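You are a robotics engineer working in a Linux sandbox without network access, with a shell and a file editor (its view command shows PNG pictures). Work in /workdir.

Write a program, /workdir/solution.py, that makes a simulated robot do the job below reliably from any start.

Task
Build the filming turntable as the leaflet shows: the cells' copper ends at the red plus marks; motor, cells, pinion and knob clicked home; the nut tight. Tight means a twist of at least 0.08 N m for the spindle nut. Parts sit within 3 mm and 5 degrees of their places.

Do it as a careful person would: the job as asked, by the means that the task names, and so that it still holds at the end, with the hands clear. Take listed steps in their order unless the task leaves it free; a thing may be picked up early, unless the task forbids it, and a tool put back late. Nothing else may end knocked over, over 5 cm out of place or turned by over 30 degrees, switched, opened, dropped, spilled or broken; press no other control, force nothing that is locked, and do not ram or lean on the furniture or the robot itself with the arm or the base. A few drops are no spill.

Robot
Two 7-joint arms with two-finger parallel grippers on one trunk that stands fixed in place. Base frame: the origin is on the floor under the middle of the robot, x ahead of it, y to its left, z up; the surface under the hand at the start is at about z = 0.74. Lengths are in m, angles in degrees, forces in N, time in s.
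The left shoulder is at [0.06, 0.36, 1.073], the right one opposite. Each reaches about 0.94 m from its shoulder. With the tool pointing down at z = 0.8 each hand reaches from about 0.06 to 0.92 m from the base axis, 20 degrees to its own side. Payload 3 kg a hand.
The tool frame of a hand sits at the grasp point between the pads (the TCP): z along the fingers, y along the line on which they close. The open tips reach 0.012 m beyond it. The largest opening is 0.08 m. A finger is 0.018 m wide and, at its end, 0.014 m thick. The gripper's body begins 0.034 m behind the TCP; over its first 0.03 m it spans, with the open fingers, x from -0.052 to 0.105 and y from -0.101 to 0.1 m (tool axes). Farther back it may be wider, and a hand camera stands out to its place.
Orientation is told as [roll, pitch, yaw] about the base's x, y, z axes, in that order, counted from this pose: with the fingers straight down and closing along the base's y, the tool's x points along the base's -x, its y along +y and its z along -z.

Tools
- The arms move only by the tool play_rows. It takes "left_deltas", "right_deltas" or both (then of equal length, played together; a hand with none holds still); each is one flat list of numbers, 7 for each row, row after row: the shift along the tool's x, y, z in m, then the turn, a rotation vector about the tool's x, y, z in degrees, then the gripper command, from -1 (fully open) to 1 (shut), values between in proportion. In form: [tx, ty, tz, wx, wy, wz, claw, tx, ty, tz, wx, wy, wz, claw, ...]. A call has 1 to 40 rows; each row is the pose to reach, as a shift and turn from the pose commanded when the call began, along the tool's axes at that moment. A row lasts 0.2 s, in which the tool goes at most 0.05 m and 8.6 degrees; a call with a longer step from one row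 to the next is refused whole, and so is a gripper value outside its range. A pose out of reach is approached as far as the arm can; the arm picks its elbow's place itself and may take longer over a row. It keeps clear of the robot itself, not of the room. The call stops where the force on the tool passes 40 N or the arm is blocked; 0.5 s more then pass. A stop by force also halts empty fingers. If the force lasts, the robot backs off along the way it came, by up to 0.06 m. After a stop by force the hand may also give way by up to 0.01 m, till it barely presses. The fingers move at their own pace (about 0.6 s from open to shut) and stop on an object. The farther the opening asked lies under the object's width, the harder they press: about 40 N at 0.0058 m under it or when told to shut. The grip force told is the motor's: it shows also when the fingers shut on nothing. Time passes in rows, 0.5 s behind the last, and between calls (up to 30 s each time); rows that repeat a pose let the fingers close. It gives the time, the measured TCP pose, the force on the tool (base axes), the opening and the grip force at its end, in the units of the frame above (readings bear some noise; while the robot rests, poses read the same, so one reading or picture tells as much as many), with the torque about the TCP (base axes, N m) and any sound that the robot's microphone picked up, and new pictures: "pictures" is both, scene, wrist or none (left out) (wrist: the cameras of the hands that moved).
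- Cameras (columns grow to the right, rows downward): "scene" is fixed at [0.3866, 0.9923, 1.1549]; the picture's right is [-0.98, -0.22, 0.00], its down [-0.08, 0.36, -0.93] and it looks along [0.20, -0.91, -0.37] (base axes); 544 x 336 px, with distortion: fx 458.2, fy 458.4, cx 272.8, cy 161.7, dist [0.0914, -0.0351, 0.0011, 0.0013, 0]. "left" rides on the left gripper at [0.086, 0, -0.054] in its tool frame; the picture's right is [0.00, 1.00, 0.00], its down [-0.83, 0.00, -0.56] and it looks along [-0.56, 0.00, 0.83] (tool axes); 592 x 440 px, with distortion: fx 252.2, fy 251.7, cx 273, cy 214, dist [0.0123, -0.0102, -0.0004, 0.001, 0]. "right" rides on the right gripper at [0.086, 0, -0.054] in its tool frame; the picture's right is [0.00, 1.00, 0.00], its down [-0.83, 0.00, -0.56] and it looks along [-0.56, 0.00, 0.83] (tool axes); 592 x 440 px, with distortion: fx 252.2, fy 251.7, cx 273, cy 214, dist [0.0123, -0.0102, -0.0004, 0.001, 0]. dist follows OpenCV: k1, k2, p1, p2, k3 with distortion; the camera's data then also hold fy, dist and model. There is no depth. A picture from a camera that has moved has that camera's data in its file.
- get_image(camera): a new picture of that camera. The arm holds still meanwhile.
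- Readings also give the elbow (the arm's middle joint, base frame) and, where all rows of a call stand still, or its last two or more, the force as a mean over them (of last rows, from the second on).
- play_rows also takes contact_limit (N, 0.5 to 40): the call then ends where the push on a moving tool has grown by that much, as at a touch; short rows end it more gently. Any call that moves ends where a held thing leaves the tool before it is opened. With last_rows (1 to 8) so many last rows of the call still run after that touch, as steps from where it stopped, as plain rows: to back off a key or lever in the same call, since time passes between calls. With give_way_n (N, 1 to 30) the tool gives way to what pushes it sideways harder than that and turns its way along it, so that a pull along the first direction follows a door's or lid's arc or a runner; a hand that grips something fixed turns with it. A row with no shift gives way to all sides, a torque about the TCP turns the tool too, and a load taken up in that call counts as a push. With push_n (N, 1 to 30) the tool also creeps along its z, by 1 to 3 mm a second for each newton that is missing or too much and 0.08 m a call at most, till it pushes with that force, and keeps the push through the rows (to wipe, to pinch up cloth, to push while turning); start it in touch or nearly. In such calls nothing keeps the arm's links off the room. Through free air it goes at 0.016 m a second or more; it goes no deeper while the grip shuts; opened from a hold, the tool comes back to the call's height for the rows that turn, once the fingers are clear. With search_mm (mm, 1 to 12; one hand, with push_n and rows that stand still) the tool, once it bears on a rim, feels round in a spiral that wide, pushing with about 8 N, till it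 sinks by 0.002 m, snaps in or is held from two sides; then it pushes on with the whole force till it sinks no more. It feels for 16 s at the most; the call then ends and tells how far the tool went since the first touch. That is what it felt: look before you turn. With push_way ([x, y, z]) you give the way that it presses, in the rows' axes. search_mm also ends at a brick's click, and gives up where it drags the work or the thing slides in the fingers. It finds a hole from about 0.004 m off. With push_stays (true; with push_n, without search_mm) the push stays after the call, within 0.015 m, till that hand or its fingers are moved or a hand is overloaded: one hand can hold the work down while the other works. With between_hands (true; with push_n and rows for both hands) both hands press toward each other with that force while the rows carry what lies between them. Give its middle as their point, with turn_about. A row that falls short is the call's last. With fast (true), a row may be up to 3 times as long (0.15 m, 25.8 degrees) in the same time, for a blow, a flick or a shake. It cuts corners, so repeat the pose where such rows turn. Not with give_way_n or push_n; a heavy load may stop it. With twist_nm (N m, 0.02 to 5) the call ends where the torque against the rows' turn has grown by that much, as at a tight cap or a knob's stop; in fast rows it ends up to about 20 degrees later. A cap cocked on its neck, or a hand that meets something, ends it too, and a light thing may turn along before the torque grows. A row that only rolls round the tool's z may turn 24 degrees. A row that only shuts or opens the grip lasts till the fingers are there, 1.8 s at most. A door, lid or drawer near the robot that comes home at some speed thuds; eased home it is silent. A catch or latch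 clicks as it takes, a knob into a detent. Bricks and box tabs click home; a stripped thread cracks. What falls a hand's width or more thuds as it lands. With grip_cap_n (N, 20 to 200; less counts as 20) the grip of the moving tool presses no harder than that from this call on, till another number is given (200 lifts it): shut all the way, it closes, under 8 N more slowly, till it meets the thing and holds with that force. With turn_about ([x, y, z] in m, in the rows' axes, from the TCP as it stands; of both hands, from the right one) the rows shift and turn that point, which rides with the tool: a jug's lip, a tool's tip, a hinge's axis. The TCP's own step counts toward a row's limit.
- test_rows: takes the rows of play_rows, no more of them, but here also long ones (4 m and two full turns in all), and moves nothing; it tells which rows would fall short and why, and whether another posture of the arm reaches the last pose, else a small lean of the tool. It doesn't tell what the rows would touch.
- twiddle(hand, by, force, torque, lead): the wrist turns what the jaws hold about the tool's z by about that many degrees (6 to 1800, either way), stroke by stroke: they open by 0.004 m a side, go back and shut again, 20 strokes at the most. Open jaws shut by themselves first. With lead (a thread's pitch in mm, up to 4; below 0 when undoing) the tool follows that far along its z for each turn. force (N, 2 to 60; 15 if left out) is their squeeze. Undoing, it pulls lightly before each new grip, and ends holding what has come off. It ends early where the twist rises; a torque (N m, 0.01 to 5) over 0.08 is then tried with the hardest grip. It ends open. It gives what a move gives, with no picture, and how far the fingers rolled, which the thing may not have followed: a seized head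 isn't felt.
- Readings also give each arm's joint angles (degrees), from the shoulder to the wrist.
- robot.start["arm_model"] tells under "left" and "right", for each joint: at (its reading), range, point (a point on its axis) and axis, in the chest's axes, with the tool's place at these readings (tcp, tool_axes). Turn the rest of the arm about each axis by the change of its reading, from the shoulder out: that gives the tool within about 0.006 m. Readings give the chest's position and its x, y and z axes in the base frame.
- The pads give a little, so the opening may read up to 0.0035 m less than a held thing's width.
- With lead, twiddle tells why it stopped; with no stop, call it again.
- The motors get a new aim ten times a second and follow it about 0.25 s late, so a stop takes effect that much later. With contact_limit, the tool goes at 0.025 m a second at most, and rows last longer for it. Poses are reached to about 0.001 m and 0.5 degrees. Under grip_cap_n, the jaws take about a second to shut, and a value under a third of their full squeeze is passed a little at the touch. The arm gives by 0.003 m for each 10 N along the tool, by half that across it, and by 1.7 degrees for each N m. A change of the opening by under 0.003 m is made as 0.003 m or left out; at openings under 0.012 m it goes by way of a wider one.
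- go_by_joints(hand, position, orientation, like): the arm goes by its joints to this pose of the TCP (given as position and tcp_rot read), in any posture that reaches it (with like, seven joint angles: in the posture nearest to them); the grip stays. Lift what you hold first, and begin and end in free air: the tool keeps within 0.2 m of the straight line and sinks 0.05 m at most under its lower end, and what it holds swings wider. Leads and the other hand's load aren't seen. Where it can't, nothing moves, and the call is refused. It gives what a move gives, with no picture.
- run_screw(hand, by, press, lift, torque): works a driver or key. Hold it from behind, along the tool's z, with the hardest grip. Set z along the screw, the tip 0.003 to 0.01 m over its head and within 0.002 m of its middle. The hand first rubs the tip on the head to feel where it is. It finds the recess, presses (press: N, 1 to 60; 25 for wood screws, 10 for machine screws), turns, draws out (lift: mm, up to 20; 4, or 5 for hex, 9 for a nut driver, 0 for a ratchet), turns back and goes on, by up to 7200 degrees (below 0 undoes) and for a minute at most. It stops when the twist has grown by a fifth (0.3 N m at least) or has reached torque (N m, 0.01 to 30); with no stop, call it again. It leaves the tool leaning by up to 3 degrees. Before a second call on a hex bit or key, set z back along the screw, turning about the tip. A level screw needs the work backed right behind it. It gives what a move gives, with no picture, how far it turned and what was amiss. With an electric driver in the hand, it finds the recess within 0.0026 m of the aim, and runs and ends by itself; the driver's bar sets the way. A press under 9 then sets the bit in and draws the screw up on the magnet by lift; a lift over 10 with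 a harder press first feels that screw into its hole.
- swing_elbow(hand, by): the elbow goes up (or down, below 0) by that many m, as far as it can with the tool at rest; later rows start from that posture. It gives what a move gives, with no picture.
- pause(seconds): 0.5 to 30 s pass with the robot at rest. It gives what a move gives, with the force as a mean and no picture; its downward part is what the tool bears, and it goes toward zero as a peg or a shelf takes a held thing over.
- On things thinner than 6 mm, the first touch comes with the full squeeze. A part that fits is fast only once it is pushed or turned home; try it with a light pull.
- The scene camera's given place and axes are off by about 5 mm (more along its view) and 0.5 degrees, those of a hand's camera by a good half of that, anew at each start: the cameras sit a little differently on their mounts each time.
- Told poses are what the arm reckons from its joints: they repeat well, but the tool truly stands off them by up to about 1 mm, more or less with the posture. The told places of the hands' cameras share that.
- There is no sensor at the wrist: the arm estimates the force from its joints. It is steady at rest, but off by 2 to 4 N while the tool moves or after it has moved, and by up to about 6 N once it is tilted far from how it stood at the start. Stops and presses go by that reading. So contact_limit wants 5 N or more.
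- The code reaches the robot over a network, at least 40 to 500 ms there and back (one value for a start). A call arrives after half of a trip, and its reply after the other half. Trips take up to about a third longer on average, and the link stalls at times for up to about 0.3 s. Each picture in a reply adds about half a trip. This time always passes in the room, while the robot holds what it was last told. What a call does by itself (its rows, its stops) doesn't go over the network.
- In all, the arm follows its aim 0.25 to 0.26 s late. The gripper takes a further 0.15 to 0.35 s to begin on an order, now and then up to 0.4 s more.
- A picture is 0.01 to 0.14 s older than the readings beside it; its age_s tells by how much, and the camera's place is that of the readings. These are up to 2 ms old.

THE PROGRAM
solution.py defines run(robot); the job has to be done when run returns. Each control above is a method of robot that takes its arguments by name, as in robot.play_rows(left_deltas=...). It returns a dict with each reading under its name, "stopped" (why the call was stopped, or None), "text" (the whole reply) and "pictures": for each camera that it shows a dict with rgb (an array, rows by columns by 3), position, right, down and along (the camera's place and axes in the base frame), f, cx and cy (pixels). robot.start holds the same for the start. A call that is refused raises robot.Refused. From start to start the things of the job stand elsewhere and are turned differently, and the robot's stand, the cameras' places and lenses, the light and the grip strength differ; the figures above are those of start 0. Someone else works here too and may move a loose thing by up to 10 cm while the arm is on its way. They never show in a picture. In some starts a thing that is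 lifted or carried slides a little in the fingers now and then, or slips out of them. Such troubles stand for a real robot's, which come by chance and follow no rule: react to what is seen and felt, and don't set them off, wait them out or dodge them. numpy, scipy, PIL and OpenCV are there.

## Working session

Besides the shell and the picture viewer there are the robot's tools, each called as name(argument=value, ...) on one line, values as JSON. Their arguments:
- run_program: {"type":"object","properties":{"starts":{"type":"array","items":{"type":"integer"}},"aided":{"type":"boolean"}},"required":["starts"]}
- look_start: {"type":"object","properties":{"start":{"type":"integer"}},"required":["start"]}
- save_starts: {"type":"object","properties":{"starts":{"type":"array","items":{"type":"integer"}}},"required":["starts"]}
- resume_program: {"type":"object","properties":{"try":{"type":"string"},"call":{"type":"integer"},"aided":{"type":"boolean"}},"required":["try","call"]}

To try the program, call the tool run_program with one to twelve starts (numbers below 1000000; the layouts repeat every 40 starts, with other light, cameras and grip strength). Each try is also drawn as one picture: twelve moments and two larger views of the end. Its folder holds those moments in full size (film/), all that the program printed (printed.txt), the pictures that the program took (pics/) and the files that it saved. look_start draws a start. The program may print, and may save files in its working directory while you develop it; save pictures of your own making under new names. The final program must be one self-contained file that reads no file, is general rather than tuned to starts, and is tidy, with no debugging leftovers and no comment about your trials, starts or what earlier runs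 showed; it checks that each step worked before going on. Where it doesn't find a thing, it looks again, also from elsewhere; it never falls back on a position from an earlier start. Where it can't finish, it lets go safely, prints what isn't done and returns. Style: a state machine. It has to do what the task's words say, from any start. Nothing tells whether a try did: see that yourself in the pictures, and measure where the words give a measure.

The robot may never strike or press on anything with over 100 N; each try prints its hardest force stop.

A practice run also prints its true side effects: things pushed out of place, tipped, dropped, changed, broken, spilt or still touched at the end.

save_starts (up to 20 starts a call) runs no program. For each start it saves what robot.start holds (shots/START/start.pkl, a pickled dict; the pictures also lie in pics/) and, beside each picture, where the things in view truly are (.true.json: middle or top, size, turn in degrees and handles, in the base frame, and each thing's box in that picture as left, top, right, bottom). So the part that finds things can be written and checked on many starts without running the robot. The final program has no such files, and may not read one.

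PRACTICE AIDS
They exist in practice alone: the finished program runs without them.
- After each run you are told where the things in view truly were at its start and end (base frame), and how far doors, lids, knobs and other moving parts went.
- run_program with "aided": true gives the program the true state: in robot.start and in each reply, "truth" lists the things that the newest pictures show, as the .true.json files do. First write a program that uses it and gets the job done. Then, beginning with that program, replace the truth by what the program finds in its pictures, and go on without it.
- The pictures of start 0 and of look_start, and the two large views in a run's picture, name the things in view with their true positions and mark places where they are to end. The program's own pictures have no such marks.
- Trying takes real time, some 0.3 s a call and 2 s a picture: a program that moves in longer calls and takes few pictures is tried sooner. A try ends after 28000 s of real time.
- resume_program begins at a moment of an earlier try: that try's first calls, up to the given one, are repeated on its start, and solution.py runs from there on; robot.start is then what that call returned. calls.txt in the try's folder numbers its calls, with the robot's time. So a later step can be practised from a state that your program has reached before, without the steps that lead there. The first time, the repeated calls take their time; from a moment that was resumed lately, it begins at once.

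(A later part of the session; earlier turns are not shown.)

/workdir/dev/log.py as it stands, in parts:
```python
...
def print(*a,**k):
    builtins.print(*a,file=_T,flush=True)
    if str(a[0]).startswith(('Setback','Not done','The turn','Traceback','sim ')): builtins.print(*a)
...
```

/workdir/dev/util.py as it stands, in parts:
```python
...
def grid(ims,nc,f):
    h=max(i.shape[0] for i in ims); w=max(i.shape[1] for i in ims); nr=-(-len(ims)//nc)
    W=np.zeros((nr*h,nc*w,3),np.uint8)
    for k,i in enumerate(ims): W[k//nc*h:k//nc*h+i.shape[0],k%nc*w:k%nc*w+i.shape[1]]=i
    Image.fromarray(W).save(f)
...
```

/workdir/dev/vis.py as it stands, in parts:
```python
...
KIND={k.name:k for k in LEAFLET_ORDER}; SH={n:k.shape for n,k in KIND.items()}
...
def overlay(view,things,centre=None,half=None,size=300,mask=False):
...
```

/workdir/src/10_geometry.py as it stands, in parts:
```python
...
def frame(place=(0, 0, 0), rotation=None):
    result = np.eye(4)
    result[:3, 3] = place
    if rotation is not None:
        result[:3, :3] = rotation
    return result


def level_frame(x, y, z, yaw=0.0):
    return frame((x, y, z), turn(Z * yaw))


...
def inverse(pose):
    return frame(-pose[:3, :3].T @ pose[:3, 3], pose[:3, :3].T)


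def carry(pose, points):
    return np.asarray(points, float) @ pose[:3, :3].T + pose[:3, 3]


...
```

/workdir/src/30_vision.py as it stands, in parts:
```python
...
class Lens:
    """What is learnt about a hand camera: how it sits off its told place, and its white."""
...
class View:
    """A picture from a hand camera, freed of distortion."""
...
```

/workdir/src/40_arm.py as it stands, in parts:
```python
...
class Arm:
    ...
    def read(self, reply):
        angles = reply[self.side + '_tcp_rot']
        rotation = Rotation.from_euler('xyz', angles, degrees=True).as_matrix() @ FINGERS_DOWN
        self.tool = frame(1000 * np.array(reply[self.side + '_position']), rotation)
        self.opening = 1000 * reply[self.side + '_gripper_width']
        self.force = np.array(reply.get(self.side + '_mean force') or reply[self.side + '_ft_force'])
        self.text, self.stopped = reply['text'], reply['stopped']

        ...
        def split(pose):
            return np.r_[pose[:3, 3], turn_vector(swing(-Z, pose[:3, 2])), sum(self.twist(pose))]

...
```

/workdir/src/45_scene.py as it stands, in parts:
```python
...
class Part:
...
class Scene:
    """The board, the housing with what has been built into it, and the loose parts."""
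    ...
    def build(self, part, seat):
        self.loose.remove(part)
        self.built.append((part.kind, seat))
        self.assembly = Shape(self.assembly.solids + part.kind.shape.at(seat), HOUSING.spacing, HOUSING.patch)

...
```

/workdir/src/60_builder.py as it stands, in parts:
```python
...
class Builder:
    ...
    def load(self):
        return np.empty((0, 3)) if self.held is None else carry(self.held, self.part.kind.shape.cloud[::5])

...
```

run_program(starts=[8,32], aided=true)

```text
start 8: the program ran to its end; ended at 605 s after 324 calls; force stops 2, the hardest at 40 N; side effects: none; picture: runs/020_start8/film.png
truly, at the start (base frame, m): small gear middle [0.554, -0.246, 0.754], turned -139.0 degrees; large gear middle [0.694, -0.305, 0.755], turned -90.0 degrees; orange roller middle [0.771, 0.116, 0.756], turned 32.0 degrees; orange roller middle [0.732, 0.149, 0.756], turned -45.0 degrees; orange roller middle [0.803, 0.01, 0.756], turned -170.0 degrees; black platter middle [0.67, 0.346, 0.763], turned 170.0 degrees; display plinth middle [0.777, -0.223, 0.764], turned -58.0 degrees; gear motor middle [0.504, -0.207, 0.761], turned -5.0 degrees; green cell middle [0.473, 0.172, 0.752], turned 164.0 degrees; green cell middle [0.595, 0.16, 0.759], turned -90.0 degrees; brass pinion middle [0.62, -0.155, 0.759], turned -90.0 degrees; speed knob middle [0.459, -0.327, 0.748], turned 30.0 degrees; spindle nut middle [0.62, -0.379, 0.754], turned -117.0 degrees; turntable housing middle [0.607, -0.005, 0.78], turned -90.0 degrees; blue kit board middle [0.655, -0.005, 0.753], turned -90.0 degrees
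truly, at the end (base frame, m): small gear middle [0.555, -0.246, 0.754], turned -139.0 degrees; large gear middle [0.695, -0.305, 0.755], turned -90.0 degrees; orange roller middle [0.772, 0.116, 0.756], turned 32.0 degrees; orange roller middle [0.733, 0.149, 0.756], turned -45.0 degrees; orange roller middle [0.804, 0.01, 0.756], turned -170.0 degrees; black platter middle [0.671, 0.346, 0.763], turned 170.0 degrees; display plinth middle [0.778, -0.223, 0.764], turned -58.0 degrees; gear motor middle [0.622, -0.065, 0.767], turned 167.0 degrees; green cell middle [0.671, 0.002, 0.766], turned -94.0 degrees; green cell middle [0.581, 0.007, 0.765], turned -93.0 degrees; brass pinion middle [0.622, -0.065, 0.777], turned -33.0 degrees; speed knob middle [0.459, -0.327, 0.748], turned 30.0 degrees; spindle nut middle [0.621, -0.379, 0.754], turned -117.0 degrees
Setback: refused: 33 is not a number from 1 to 30
Setback: refused: 33 is not a number from 1 to 30
Setback: refused: 33 is not a number from 1 to 30
Setback: refused: 33 is not a number from 1 to 30
Setback: one more shift
Setback: refused: 33 is not a number from 1 to 30
Setback: one more shift
Setback: refused: 33 is not a number from 1 to 30
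Setback: one more shift
Setback: refused: 33 is not a number from 1 to 30
Setback: one more shift
Not done: small gear, large gear, roller, knob, platter, nut, plinth
sim 604 s, cpu 55 s

start 32: the program ran to its end; ended at 377 s after 190 calls; force stops 0; side effects: none; picture: runs/020_start32/film.png
truly, at the start (base frame, m): small gear middle [0.593, -0.146, 0.754], turned -62.0 degrees; large gear middle [0.704, -0.31, 0.755], turned -96.0 degrees; orange roller middle [0.761, 0.082, 0.756], turned -9.0 degrees; orange roller middle [0.771, 0.122, 0.756], turned 13.0 degrees; orange roller middle [0.682, -0.074, 0.756], turned 136.0 degrees; black platter middle [0.736, 0.401, 0.762], turned 98.0 degrees; display plinth middle [0.755, -0.106, 0.764], turned -68.0 degrees; gear motor middle [0.501, -0.222, 0.761], turned -70.0 degrees; green cell middle [0.505, 0.207, 0.755], turned -42.0 degrees; green cell middle [0.595, 0.21, 0.759], turned -90.0 degrees; brass pinion middle [0.62, -0.105, 0.759], turned -90.0 degrees; speed knob middle [0.579, -0.32, 0.756], turned 104.0 degrees; spindle nut middle [0.765, -0.205, 0.754], turned -141.0 degrees; turntable housing middle [0.607, 0.045, 0.78], turned -90.0 degrees; blue kit board middle [0.655, 0.045, 0.753], turned -90.0 degrees
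truly, at the end (base frame, m): small gear middle [0.594, -0.145, 0.754], turned -62.0 degrees; large gear middle [0.705, -0.309, 0.755], turned -96.0 degrees; orange roller middle [0.762, 0.083, 0.756], turned -9.0 degrees; orange roller middle [0.772, 0.123, 0.756], turned 13.0 degrees; orange roller middle [0.683, -0.073, 0.756], turned 136.0 degrees; black platter middle [0.738, 0.402, 0.762], turned 97.0 degrees; display plinth middle [0.756, -0.105, 0.764], turned -68.0 degrees; gear motor middle [0.624, -0.008, 0.767], turned -1.0 degrees; green cell middle [0.671, 0.062, 0.765], turned -91.0 degrees; green cell middle [0.581, 0.063, 0.765], turned -91.0 degrees; brass pinion middle [0.624, -0.008, 0.777], turned -60.0 degrees; speed knob middle [0.58, -0.319, 0.756], turned 104.0 degrees; spindle nut middle [0.766, -0.204, 0.754], turned -142.0 degrees; turntable housing middle [0.607, 0.045, 0.78], turned -91.0 degrees; blue kit board middle [0.656, 0.046, 0.753], turned -90.0 degrees
Setback: the cell did not go in
Setback: the cell did not go in
Setback: the cell did not go in
Setback: the pinion has moved
Not done: small gear, large gear, roller, knob, platter, nut, plinth
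sim 377 s, cpu 31 s
```

```bash
cd /workdir; cut -c1-230 runs/020_start32/trace.txt; echo; cut -c1-230 runs/020_start8/trace.txt | head -90
```

```text
  59 c36 SURVEY  H [625.4  42.6 748. ] yaw -0.3 board [654.7  43.1] pla[737 399] lar[ 703 -309] pli[ 753 -106] sma[ 591 -146] pin[ 617 -105] rol[769 119] rol[759  80] rol[681 -74] cel[506 205] cel[601 210] nut[ 764 -205] mot[ 500 
        errors pla 5 lar 1 pli 3 sma 2 pin 4 rol 4 rol 4 rol 3 cel 3 cel 10 nut 1 mot 1 kno 2
  78 c43 LOCATE motor [ 500.1 -221.9  761.4] tilt 0 yaw 0  err [-0.9  0.1  0.4] true tilt 0 yaw -70.0
  78 c43 PLAN motor right cost 1.6 lean 0/0 seat w 27 in hand [0.  0.  6.5]
       {'contact_limit': 6}  F [ 1.2 -1.1  0.8] w 35.7 
  90 c49 PICK motor held [-0.2  0.   5.9] pitch -0.9 w 26.6 true [-0.4 -0.3  5.8]
 100 c55 ALIGN motor held [-2.   0.   6.5] pitch -1.7 w 26.6 true [0.4 0.3 5.5] H [624.5  45.2 748.4] yaw 0.1 q 0.35 true [625.  45.] 0.0
       {'contact_limit': 6}  rise 3.1 F [1.4 0.1 0.9] w 26.6 touch
 102 c56 INSERT motor 
       {'push_n': 25}  rise -1.4 F [-5.2 -3.2 19.9] w 26.6  heard: snap
 104 c57 PRESS motor 
 113 c63 CHECK motor  H [624.1  45.  748.4] yaw 0.0 q 0.34 true [625.  45.] 0.0 | off [-0.3 -0.4  0.4] ang 0.9 q 0.48 true off [ 0.8  0.  -0.4] tilt 0
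 124 c69 LOCATE cell [596.5 207.5 758.9] tilt 90 yaw -90  err [ 1.5 -2.5 -0.1] true tilt 4 yaw -90.0
 124 c69 PLAN cell left cost 4.7 lean 10/10 seat w 14 in hand [0. 0. 5.]
       {'contact_limit': 6}  F [1.6 1.6 0.1] w 22.1 
 135 c75 PICK cell held [0.4 0.  4.9] pitch 1.0 w 13.0 true [ 2.6 -1.1  5.8]
 145 c81 ALIGN cell held [0.4 0.  4.9] pitch 1.0 w 13.0 true [ 3.1 -0.   6.5] H [625.8  41.8 748.2] yaw -0.3 q 0.35 true [625.  45.] 0.0
       {'contact_limit': 6}  rise 11.7 F [ 0.  -0.9  2.4] w 13.0 touch
       {'push_n': 25, 'search_mm': 3}  rise 10.5 F [-0.   1.2  9.4] w 13.0  the left tool went since the first touch: [-0.0042, -0.0032, -0.0007]
Setback: the cell did not go in
 165 c84 INSERT cell 
 173 c90 ALIGN cell held [0.2 0.  4.8] pitch -5.0 w 13.0 true [ 2.8 -0.3  5.8] H [624.8  39.6 747.8] yaw -0.6 q 0.35 true [624.  42.] 0.0
       {'contact_limit': 6}  rise 13.3 F [ 0.4 -0.2  2. ] w 13.0 touch
       {'push_n': 25, 'search_mm': 3}  rise 12.3 F [-0.2 -0.4  9.6] w 13.0  the left tool went since the first touch: [0.0001, 0.0034, -0.0002]
Setback: the cell did not go in
 194 c93 INSERT cell 
 202 c99 ALIGN cell held [0.2 0.  4.8] pitch -5.0 w 13.0 true [ 2.9 -0.1  5.2] H [624.8  41.  747.7] yaw -0.8 q 0.37 true [624.   43.7] -1.0
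       {'contact_limit': 6}  rise 13.3 F [-0.5  0.2  2. ] w 13.0 touch
       {'push_n': 25, 'search_mm': 3}  rise 12.8 F [-0.2 -0.4  9.3] w 13.0  the left tool went since the first touch: [0.0012, 0.0027, -0.0002]
Setback: the cell did not go in
 222 c102 INSERT cell 
 223 c103 RECOVER cell 
       {'contact_limit': 6}  rise -0.1 F [ 0.2 -0.5  1.3] w 13.0 touch
 234 c108 SET_DOWN cell 
 239 c112 LOCATE cell [539.9 139.1 754.7] tilt 90 yaw -60  err [ 0.9 -2.9 -0.3] true tilt 9 yaw -60.0
 239 c112 PLAN cell left cost 4.2 lean 5/5 seat w 14 in hand [-3.   0.   8.3]
       {'contact_limit': 6}  F [ 0.1 -0.1  1.4] w 22.6 
 251 c118 PICK cell held [-2.4  0.   8.3] pitch -0.7 w 13.0 true [0.5 0.5 8.2]
 260 c124 ALIGN cell held [-5.2  0.  10. ] pitch -0.5 w 13.0 true [0.1 0.  8.2] H [625.4  41.8 748.1] yaw -0.9 q 0.35 true [625.   44.7] -1.0
       {'contact_limit': 6}  rise 11.1 F [-0.6  0.5  1.5] w 13.0 touch
       {'push_n': 25, 'search_mm': 3}  rise -2.8 F [-2.4  0.3 11.6] w 13.0 it sank and bears again, or is held from two sides the left tool went since the first touch: [-0.0001, -0.0022, -0.0139] heard: snap
 267 c126 INSERT cell 
 267 c126 PRESS cell 
 275 c132 CHECK cell  H [625.7  42.3 748.1] yaw -0.9 q 0.35 true [625.   44.7] -1.0 | off [ 0.5 -0.7 -0.8] ang 1.5 q 0.45 true off [-0.9  2.8  0.1] tilt 9
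 281 c136 LOCATE cell [507.1 205.3 755. ] tilt 90 yaw -42  err [ 1.1 -1.7 -0. ] true tilt 9 yaw -42.0
 281 c136 PLAN cell left cost 4.9 lean 5/5 seat w 14 in hand [-3.   0.   6.8]
       {'contact_limit': 6}  F [-0.3  1.1  4. ] w 21.8 
 291 c142 PICK cell held [-2.5  0.   5.7] pitch 1.2 w 13.1 true [-0.6 -0.4  6.5]
 301 c148 ALIGN cell held [-2.5  0.   5.7] pitch 1.2 w 13.0 true [-0.5 -0.7  7. ] H [625.7  42.8 748.1] yaw -1.1 q 0.32 true [625.   44.7] -1.0
       {'contact_limit': 6}  rise 3.5 F [ 0.6  1.1 -2.2] w 13.0 touch
 304 c149 INSERT cell 
       {'push_n': 25}  rise 0.9 F [-9.   5.5 20. ] w 13.0  heard: snap
 306 c150 PRESS cell 
 315 c156 CHECK cell  H [625.9  42.5 748.3] yaw -1.3 q 0.34 true [625.   44.7] -1.0 | off [0.2 0.1 0.2] ang 0.2 q 0.38 true off [-0.2  2.5 -0.4] tilt 9
 327 c162 LOCATE pinion [ 620.3 -104.4  760.7] tilt 0 yaw 0  err [-0.7 -0.4  1.7] true tilt 0 yaw -90.0
 327 c162 PLAN pinion right cost 2.1 lean 0/0 seat w 17 in hand [0.  0.  7.5]
Setback: the pinion has moved
 332 c164 PICK pinion 
 338 c168 LOCATE pinion [ 620.6 -103.7  759.8] tilt 0 yaw 0  err [-0.4  0.3  0.8] true tilt 0 yaw -90.0
 338 c168 PLAN pinion right cost 2.2 lean 0/0 seat w 17 in hand [ 0.  0. 10.]
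       {'contact_limit': 6}  F [ 0.6 -0.3 -0.4] w 25.6 
 347 c174 PICK pinion held [-0.3  0.   9.5] pitch -0.2 w 16.2 true [-0.3 -0.3 10.6]
 356 c180 ALIGN pinion held [-3.8  0.  11.5] pitch -1.4 w 15.8 true [-0.7 -0.2 10.1] H [624.4  45.1 748.4] yaw -1.2 q 0.32 true [625.   44.7] -1.0
       {'contact_limit': 6}  rise 6.5 F [ 0.1 -1.5  0.7] w 15.8 touch
       {'push_n': 25, 'search_mm': 3}  rise -1.1 F [-0.7 -2.5  8.9] w 15.8 it sank and bears again, or is held from two sides the right tool went since the first touch: [0.0015, 0.002, -0.0079] heard: snap
 363 c182 INSERT pinion 
 363 c182 PRESS pinion 
 371 c188 CHECK pinion  H [624.4  44.8 748.3] yaw -1.2 q 0.37 true [625.   44.7] -1.0 | off [-0.1  0.1  0.2] ang 1.5 q 0.43 true off [ 0.7 -0.8  0.4] tilt 0
       {}  F [ 0.7 -1.7  0.7] w 79.8 the arm was blocked (forearm on something outside)
Not done: small gear, large gear, roller, knob, platter, nut, plinth
 377 c190 FINISH pinion 
sim 377 s, cpu 31 s

  57 c36 SURVEY  H [625.9  -3.9 748. ] yaw -0.2 board [654.7  -4.2] pla[670 344] lar[ 694 -305] pli[ 777 -223] sma[ 554 -246] pin[ 619 -155] rol[772 117] rol[733 150] rol[457 179] cel[474 175] cel[596 162] nut[ 621 -380] kno[ 459 
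        errors pla 4 lar 0 pli 0 sma 1 pin 1 rol 2 rol 1 rol 277 cel 8 cel 2 nut 1 kno 1 mot 0
  70 c40 LOCATE motor [ 505.  -206.   761.2] tilt 0 yaw 0  err [1.  1.  0.2] true tilt 0 yaw -5.0
  77 c42 PLAN motor right cost 2.0 lean 0/0 seat w 27 in hand [0.  0.  6.5]
       {'contact_limit': 6}  F [-0.9 -0.3  1. ] w 35.8 
  87 c48 PICK motor held [-0.1  0.   4.5] pitch -0.4 w 26.6 true [0.7 1.4 4. ]
  97 c54 ALIGN motor held [-0.1  0.   4.5] pitch -0.4 w 26.6 true [ 0.8 -0.3  3.5] H [625.1  -5.7 748.4] yaw 0.1 q 0.37 true [625.  -5.] 0.0
       {'contact_limit': 6}  rise 3.3 F [ 1.2 -0.2  0.2] w 26.6 touch
  99 c55 INSERT motor 
       {'push_n': 25}  rise 0.3 F [-5.4 -1.9 20.5] w 26.6 
       {'push_n': 29}  rise 0.3 F [-9.3 -2.8 29.6] w 26.6 
Setback: refused: 33 is not a number from 1 to 30
 108 c58 RECOVER motor 
       {'contact_limit': 6}  rise -0.3 F [-1.4 -1.  -1. ] w 26.6 touch
 119 c63 SET_DOWN motor 
 124 c67 LOCATE motor [519.7 -99.4 760.9] tilt 0 yaw 0  err [-0.3 -0.4 -0.1] true tilt 0 yaw 17.0
 124 c67 PLAN motor right cost 1.5 lean 0/0 seat w 27 in hand [0.  0.  6.5]
       {'contact_limit': 6}  F [ 1.1 -0.6  1.1] w 35.2 
 137 c73 PICK motor held [-0.4  0.   4.7] pitch -0.8 w 26.4 true [-0.3  0.9  4.5]
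 147 c79 ALIGN motor held [-0.4  0.   4.7] pitch -0.8 w 26.4 true [0.3 0.2 5. ] H [624.9  -6.7 748.1] yaw -0.5 q 0.38 true [625.   -6.3] -1.0
       {'contact_limit': 6}  rise 1.0 F [-0.8  0.7  2.3] w 26.4 
 149 c80 INSERT motor 
       {'push_n': 25}  rise 0.3 F [-8.6 -1.2 22.5] w 26.4 
       {'push_n': 29}  rise 0.3 F [-7.7 -2.5 29.1] w 26.6 
Setback: refused: 33 is not a number from 1 to 30
 159 c83 RECOVER motor 
       {'contact_limit': 6}  rise 0.7 F [0.1 1.4 2.9] w 26.6 
 169 c88 SET_DOWN motor 
 174 c92 LOCATE motor [ 518.5 -100.9  761.2] tilt 0 yaw 0  err [ 0.5 -0.9  0.2] true tilt 0 yaw 23.0
 174 c92 PLAN motor right cost 1.5 lean 0/0 seat w 27 in hand [0.  0.  6.5]
       {'contact_limit': 6}  F [-0.5  1.3  0.1] w 35.6 
 188 c98 PICK motor held [-0.   0.   3.6] pitch -1.3 w 26.8 true [1.2 0.4 3.3]
 197 c104 ALIGN motor held [-0.   0.   3.6] pitch -1.3 w 26.8 true [0.7 0.3 3.8] H [625.4  -7.4 748.3] yaw -0.8 q 0.38 true [625.   -7.3] -1.0
       {'contact_limit': 6}  rise 3.8 F [-0.6  1.8 -1. ] w 26.8 touch
 200 c105 INSERT motor 
       {'push_n': 25}  rise 1.5 F [-6.4 -0.6 21. ] w 26.8 
       {'push_n': 29}  rise 1.5 F [-7.9 -2.4 26.8] w 26.8 
Setback: refused: 33 is not a number from 1 to 30
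 209 c108 RECOVER motor 
       {'contact_limit': 6}  rise 0.5 F [0.1 1.6 1.2] w 26.8 touch
 219 c113 SET_DOWN motor 
 224 c117 LOCATE motor [ 519.6 -101.7  760.9] tilt 0 yaw 0  err [ 0.6 -0.7 -0.1] true tilt 0 yaw 53.0
 224 c117 PLAN motor right cost 1.5 lean 0/0 seat w 27 in hand [0.  0.  6.5]
       {'contact_limit': 6}  F [-1.3 -0.2 -0.6] w 35.8 
 238 c123 PICK motor held [0.3 0.  5.2] pitch -0.8 w 26.6 true [1.2 0.7 4.7]
 247 c129 ALIGN motor held [-1.2  0.   5.8] pitch -2.0 w 26.6 true [0.9 0.2 5. ] H [625.3  -8.5 748.3] yaw -1.3 q 0.38 true [625.   -8.3] -1.0
       {'contact_limit': 6}  rise 3.9 F [-1.   2.2 -0.1] w 26.6 touch
 250 c130 INSERT motor 
       {'push_n': 25}  rise -0.7 F [-6.8 -0.9 19.7] w 26.6 
       {'push_n': 29}  rise -0.7 F [-3.6  0.4 25.4] w 26.4 
Setback: refused: 33 is not a number from 1 to 30
 259 c133 RECOVER motor 
       {'contact_limit': 6}  rise -0.4 F [-1.2  0.4  0.3] w 26.6 
Setback: one more shift
 270 c138 SET_DOWN motor 
 274 c142 LOCATE motor [ 518.5 -101.5  761.4] tilt 0 yaw 0  err [-0.5 -0.5  0.4] true tilt 0 yaw 64.0
 274 c142 PLAN motor right cost 1.5 lean 0/0 seat w 27 in hand [0.  0.  6.5]
       {'contact_limit': 6}  F [-1.2  2.5 -0.3] w 35.6 
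 287 c148 PICK motor held [0.4 0.  4.7] pitch -1.2 w 26.6 true [0.6 0.8 4.3]
 297 c154 ALIGN motor held [0.4 0.  4.7] pitch -1.2 w 26.6 true [1.5 0.2 4.5] H [624.7 -10.  748.3] yaw -1.9 q 0.37 true [625.   -9.6] -2.0
       {'contact_limit': 6}  rise 2.9 F [-1.5  0.9 -1. ] w 26.6 touch
 299 c155 INSERT motor 
       {'push_n': 25}  rise 0.2 F [-7.7  0.3 20.7] w 26.6 
       {'push_n': 29}  rise 0.2 F [-8.5 -2.2 30.2] w 26.4 
Setback: refused: 33 is not a number from 1 to 30
 308 c158 RECOVER motor 
       {'contact_limit': 6}  rise 0.0 F [-1.7  2.5  1.6] w 26.4 touch
Setback: one more shift
 318 c163 SET_DOWN motor 
 324 c167 LOCATE motor [ 519.3 -101.4  761.3] tilt 0 yaw 0  err [ 0.3 -0.4  0.3] true tilt 0 yaw 91.0
 324 c167 PLAN motor right cost 1.5 lean 0/0 seat w 27 in hand [0.  0.  6.5]
       {'contact_limit': 6}  F [-0.7  1.4  1.3] w 35.6 
 337 c173 PICK motor held [0.6 0.  4.9] pitch -1.0 w 26.8 true [1.4 0.2 4.4]
 347 c179 ALIGN motor held [-0.5  0.   5.3] pitch -2.8 w 26.8 true [ 1.7 -0.7  4.2] H [624.8 -11.  748.4] yaw -2.4 q 0.38 true [625.  -10.6] -2.0
       {'contact_limit': 6}  rise 3.4 F [-0.3 -1.4  0. ] w 26.8 touch
 349 c180 INSERT motor 
       {'push_n': 25}  rise 0.3 F [-3.3  0.2  8.4] w 26.8 the force on the tool passed its limit at 40 N (the readings are from after the stop)
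       {'push_n': 29}  rise -0.1 F [-9.5 -5.7 27.1] w 26.8 
Setback: refused: 33 is not a number from 1 to 30
 357 c183 RECOVER motor 
       {'contact_limit': 6}  rise -0.2 F [-1.   0.4  2.2] w 26.8 touch
Setback: one more shift
 368 c188 SET_DOWN motor 
 373 c192 LOCATE motor [ 519.1 -101.1  761.5] tilt 0 yaw 0  err [ 0.1 -1.1  0.5] true tilt 0 yaw 100.0
 373 c192 PLAN motor right cost 1.5 lean 0/0 seat w 27 in hand [0.  0.  6.5]
       {'contact_limit': 6}  F [-0.8  1.3  0.9] w 35.6 
 386 c198 PICK motor held [-0.2  0.   6.9] pitch -0.1 w 26.4 true [0.6 0.6 4.2]
 396 c204 ALIGN motor held [-1.   0.   4.9] pitch -2.1 w 26.4 true [ 0.3 -0.3  3.8] H [624.8 -12.2 748.4] yaw -2.4 q 0.37 true [625.  -11.9] -3.0
       {'contact_limit': 6}  rise 2.9 F [-2.3  3.3  0.6] w 26.4 touch
 398 c205 INSERT motor 
```

View /workdir/runs/020_start32/film.png

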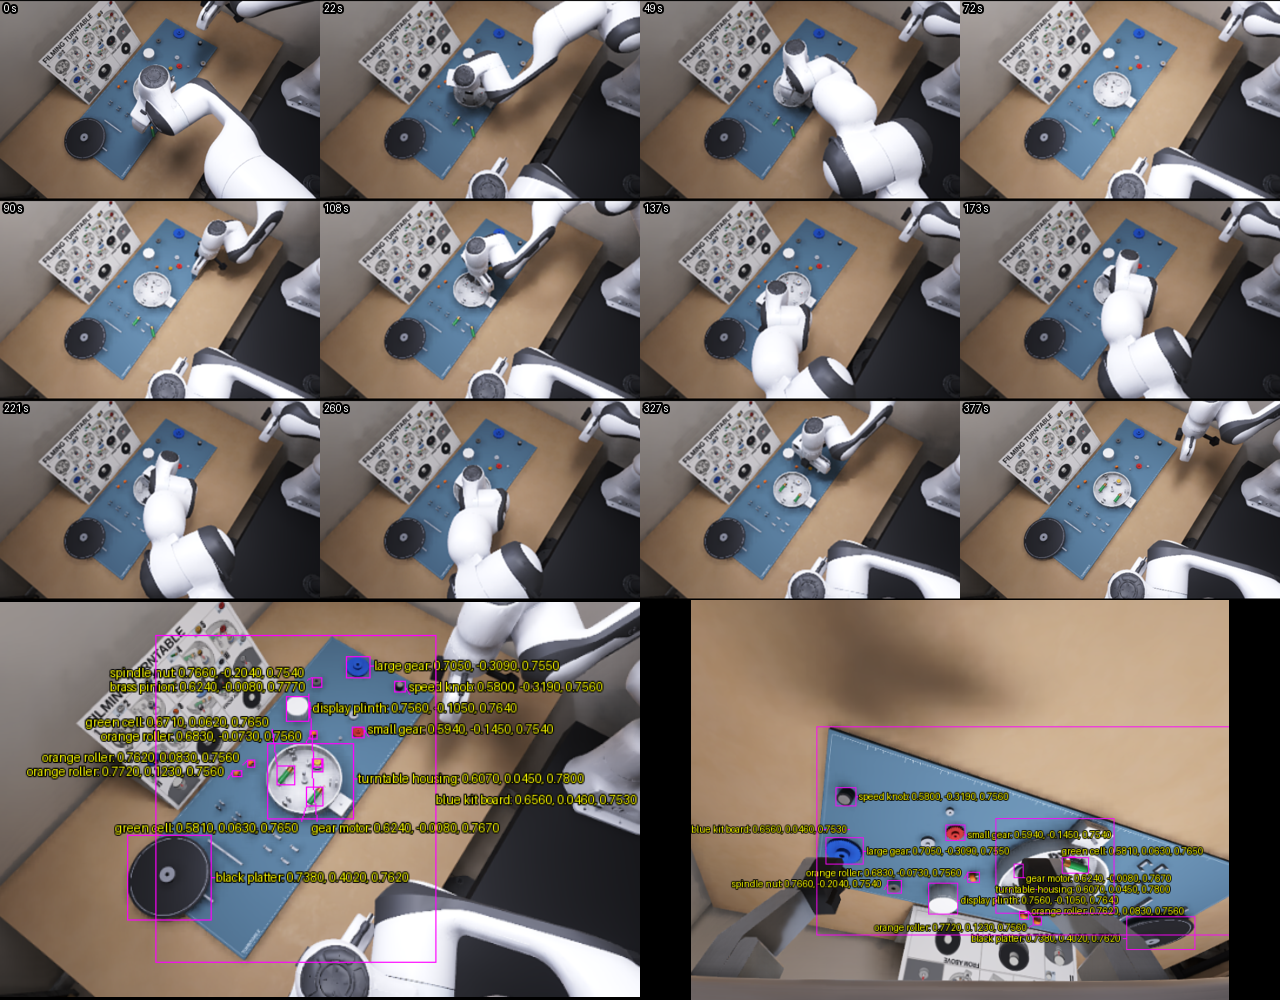

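```bash
cd /workdir && ls runs/020_start32 runs/020_start32/film; tail -5 runs/020_start32/calls.txt | cut -c1-400; grep -n -i "block\|limit at" runs/020_start8/trace.txt | head; tail -32 runs/020_start8/trace.txt | cut -c1-220; du -sh runs/020_start8
```

```text
runs/020_start32:
calls.txt
film
film.png
log.pkl
pics
printed.txt
solution.py
trace.txt

runs/020_start32/film:
00_0s.png
01_22s.png
02_49s.png
03_72s.png
04_90s.png
05_108s.png
06_137s.png
07_173s.png
08_221s.png
09_260s.png
10_327s.png
11_377s.png
186 368.5 s get_image
187 370.7 s play_rows
188 370.9 s get_image
189 372.7 s play_rows
190 376.6 s play_rows
77:       {'push_n': 25}  rise 0.3 F [-3.3  0.2  8.4] w 26.8 the force on the tool passed its limit at 40 N (the readings are from after the stop)
125:       {'push_n': 25}  rise 0.0 F [-6.   0.1  6.8] w 12.8 the force on the tool passed its limit at 40 N (the readings are from after the stop) heard: snap
 471 c243 PLAN cell left cost 4.7 lean 10/10 seat w 14 in hand [-0.  0.  5.]
       {'contact_limit': 6}  F [ 0.8 -2.3 -1.4] w 22.2 
 481 c249 PICK cell held [1. 0. 5.] pitch 0.4 w 13.2 true [-0.6 -0.8  6.3]
 491 c255 ALIGN cell held [1. 0. 5.] pitch 0.4 w 13.2 true [-0.6 -0.6  5.6] H [625.9 -12.5 748.3] yaw -3.6 q 0.33 true [625.  -13.9] -3.0
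       {'contact_limit': 6}  rise 5.0 F [ 0.6  0.  -0.8] w 13.2 touch
 494 c256 INSERT cell 
       {'push_n': 25}  rise -0.7 F [-7.3  5.  19.4] w 13.0  heard: snap
 496 c257 PRESS cell 
 505 c263 CHECK cell  H [625.9 -12.5 748.1] yaw -3.8 q 0.34 true [625.  -13.9] -3.0 | off [-0.  -0.9 -0.4] ang 0.4 q 0.46 true off [-1.2 -1.4 -0. ] tilt 7
 512 c267 LOCATE cell [474.4 172.6 750.8] tilt 101 yaw 164  err [ 1.4  1.6 -0.2] true tilt 16 yaw 164.0
 512 c267 PLAN cell left cost 8.1 lean 4/15 seat w 14 in hand [2.9 0.  5.7]
       {'contact_limit': 6}  F [-0.1 -1.6 -0.6] w 21.8 
 530 c274 PICK cell held [2.5 0.  6.5] pitch -0.4 w 12.8 true [3.6 1.3 2.9]
 542 c281 ALIGN cell held [3.1 0.  2.3] pitch -0.6 w 12.8 true [ 3.1 -0.6  1.9] H [626.  -12.4 748.1] yaw -3.7 q 0.31 true [625.  -13.9] -3.0
       {'contact_limit': 6}  rise 3.6 F [-1.1 -1.9 -0.9] w 12.8 touch
 545 c282 INSERT cell 
       {'push_n': 25}  rise 0.0 F [-6.   0.1  6.8] w 12.8 the force on the tool passed its limit at 40 N (the readings are from after the stop) heard: snap
 546 c283 PRESS cell 
 554 c289 CHECK cell  H [626.  -12.  748.2] yaw -3.6 q 0.34 true [625.  -12.9] -3.0 | off [ 0.1 -0.1  0.6] ang 0.2 q 0.42 true off [-1.1 -1.1  0.7] tilt 18
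 566 c295 LOCATE pinion [ 621.2 -155.2  759.6] tilt 0 yaw 0  err [ 0.2 -0.2  0.6] true tilt 0 yaw -90.0
 566 c295 PLAN pinion right cost 2.2 lean 0/0 seat w 17 in hand [ 0.  0. 10.]
       {'contact_limit': 6}  F [ 0.2  2.3 -0.5] w 25.8 
 576 c301 PICK pinion held [-0.3  0.   9.9] pitch -0.3 w 16.0 true [-0.1  0.7 11. ]
 586 c307 ALIGN pinion held [-0.3  0.   9.9] pitch -0.3 w 16.0 true [ 0.3 -0.3 10.4] H [625.2 -13.8 748.3] yaw -3.3 q 0.36 true [625.  -12.9] -3.0
       {'contact_limit': 6}  rise 1.6 F [-0.5  0.9  0.3] w 16.0 touch
 588 c308 INSERT pinion 
       {'push_n': 25}  rise 0.7 F [-9.4 -4.  21.5] w 16.0  heard: snap
 591 c309 PRESS pinion 
 599 c315 CHECK pinion  H [625.1 -13.9 748.4] yaw -3.3 q 0.39 true [625.  -12.9] -3.0 | off [0.1 0.2 0.3] ang 0.9 q 0.43 true off [-0.2  0.8  0.2] tilt 0
Not done: small gear, large gear, roller, knob, platter, nut, plinth
 604 c317 FINISH pinion 
sim 604 s, cpu 55 s
66M	runs/020_start8
```

```bash
cd /workdir && cat > dev/ld.py <<'EOF'
exec(open('/workdir/dev/vis.py').read())
class Run:
    def __init__(s,d):
        s.name=d.rstrip('/').split('/')[-1]; D=pickle.load(open(d+'/log.pkl','rb')); s.v=D['views']; s.board=D['board']; s.L={}
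        for k,(e,w) in D['lens'].items(): s.L[k]=Lens(); s.L[k].error,s.L[k].white=e,w
    def view(s,x):
        p=dict(x['picture']); p['rgb']=cv2.imdecode(p['png'],1); return View(p,s.L[x['side']],x['tool'],x['opening'])
    def steps(s,*states):
        for _,g in itertools.groupby(s.v,key=lambda x:x['step']):
            g=list(g)
            if g[0]['state'] in states: yield g
    def scene(s,x):
        sc=Scene(s.board,x['housing'])
        for n,seat in x['built']:
            p=Part(KIND[n],None); sc.loose.append(p); sc.build(p,seat)
        return sc
def true(x,name,near):
    c=[t for t in x['truth'] or [] if t['name'].endswith(name)]
    if not c: return None,None
    t=min(c,key=lambda t:np.linalg.norm(1000*np.array(t['centre'])-near)); return 1000*np.array(t['centre']),t
def true_housing(x):
    c,t=true(x,'housing',0)
    return None if c is None else level_frame(c[0],c[1],748,t['yaw']+90)@frame(X*18)
EOF
cat > tmp/a.py <<'EOF'
exec(open('/workdir/dev/ld.py').read())
r=Run('/workdir/runs/020_start32'); ims=[]
print({k:l.error for k,l in r.L.items()})
for g in r.steps('ALIGN'):
    x=g[-1]; k=KIND[x['kind']]; H=true_housing(x); c,t=true(x,k.name,x['tool'][:3,3])
    T=inverse(x['housing'])@x['tool']
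    print(x['kind'],'tool in H',T[:3,3],'z',T[:3,2],'x',T[:3,0],'true part in true H',carry(inverse(H),c),'est',(T@x['held'])[:3,3],'seat',x['place'][:3,3])
    if k.name=='cell' and len(ims)<6:
        v=r.view(x); ims.append(overlay(v,[(k.shape,v.tool@x['held']),(r.scene(x).assembly,x['housing'])],(v.tool@x['held'])[:3,3],50,420))
grid(ims,3,'tmp/a.png')
EOF
python3 tmp/a.py
```

```text
{'right': array([ 3.24,  2.14, -1.2 ,  0.1 , -0.11, -0.03]), 'left': array([ 0.85, -0.73, -3.67, -0.11,  0.25,  0.4 ])}
motor tool in H [ -1.17 -54.7   39.2 ] z [-0.01 -0.03 -1.  ] x [-0.34 -0.94  0.03] true part in true H [ -2. -55.  34.] est [ -0.28 -52.28  32.09] seat [  0. -52.  19.]
cell tool in H [-44.84  16.75  40.76] z [-0.    0.16 -0.99] x [-0.    0.99  0.16] true part in true H [-44.  18.  35.] est [-44.86  17.88  35.98] seat [-45.  18.  17.]
cell tool in H [-44.76  16.75  40.16] z [ 0.    0.26 -0.96] x [-0.    0.96  0.26] true part in true H [-44.  19.  35.] est [-44.75  18.26  35.6 ] seat [-45.  18.  17.]
cell tool in H [-45.12  16.07  40.56] z [ 0.    0.26 -0.97] x [-0.01  0.97  0.26] true part in true H [-44.31  17.54  36.  ] est [-45.11  17.53  36.03] seat [-45.  18.  17.]
cell tool in H [-44.8   24.13  46.12] z [ 0.   -0.08 -1.  ] x [-0.    1.   -0.08] true part in true H [-44.36  20.54  38.  ] est [-44.76  18.14  36.5 ] seat [-45.  18.  17.]
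cell tool in H [44.54 20.46 40.9 ] z [ 0.   -0.1  -0.99] x [ 0.    0.99 -0.1 ] true part in true H [44.71 17.1  34.  ] est [44.54 17.36 35.49] seat [45. 18. 17.]
pinion tool in H [ -1.98 -55.24  52.79] z [ 0.04  0.07 -1.  ] x [-0.5  -0.86 -0.08] true part in true H [ -1.06 -53.71  43.  ] est [ -0.27 -52.29  42.24] seat [ -0.  -52.   28.5]
```

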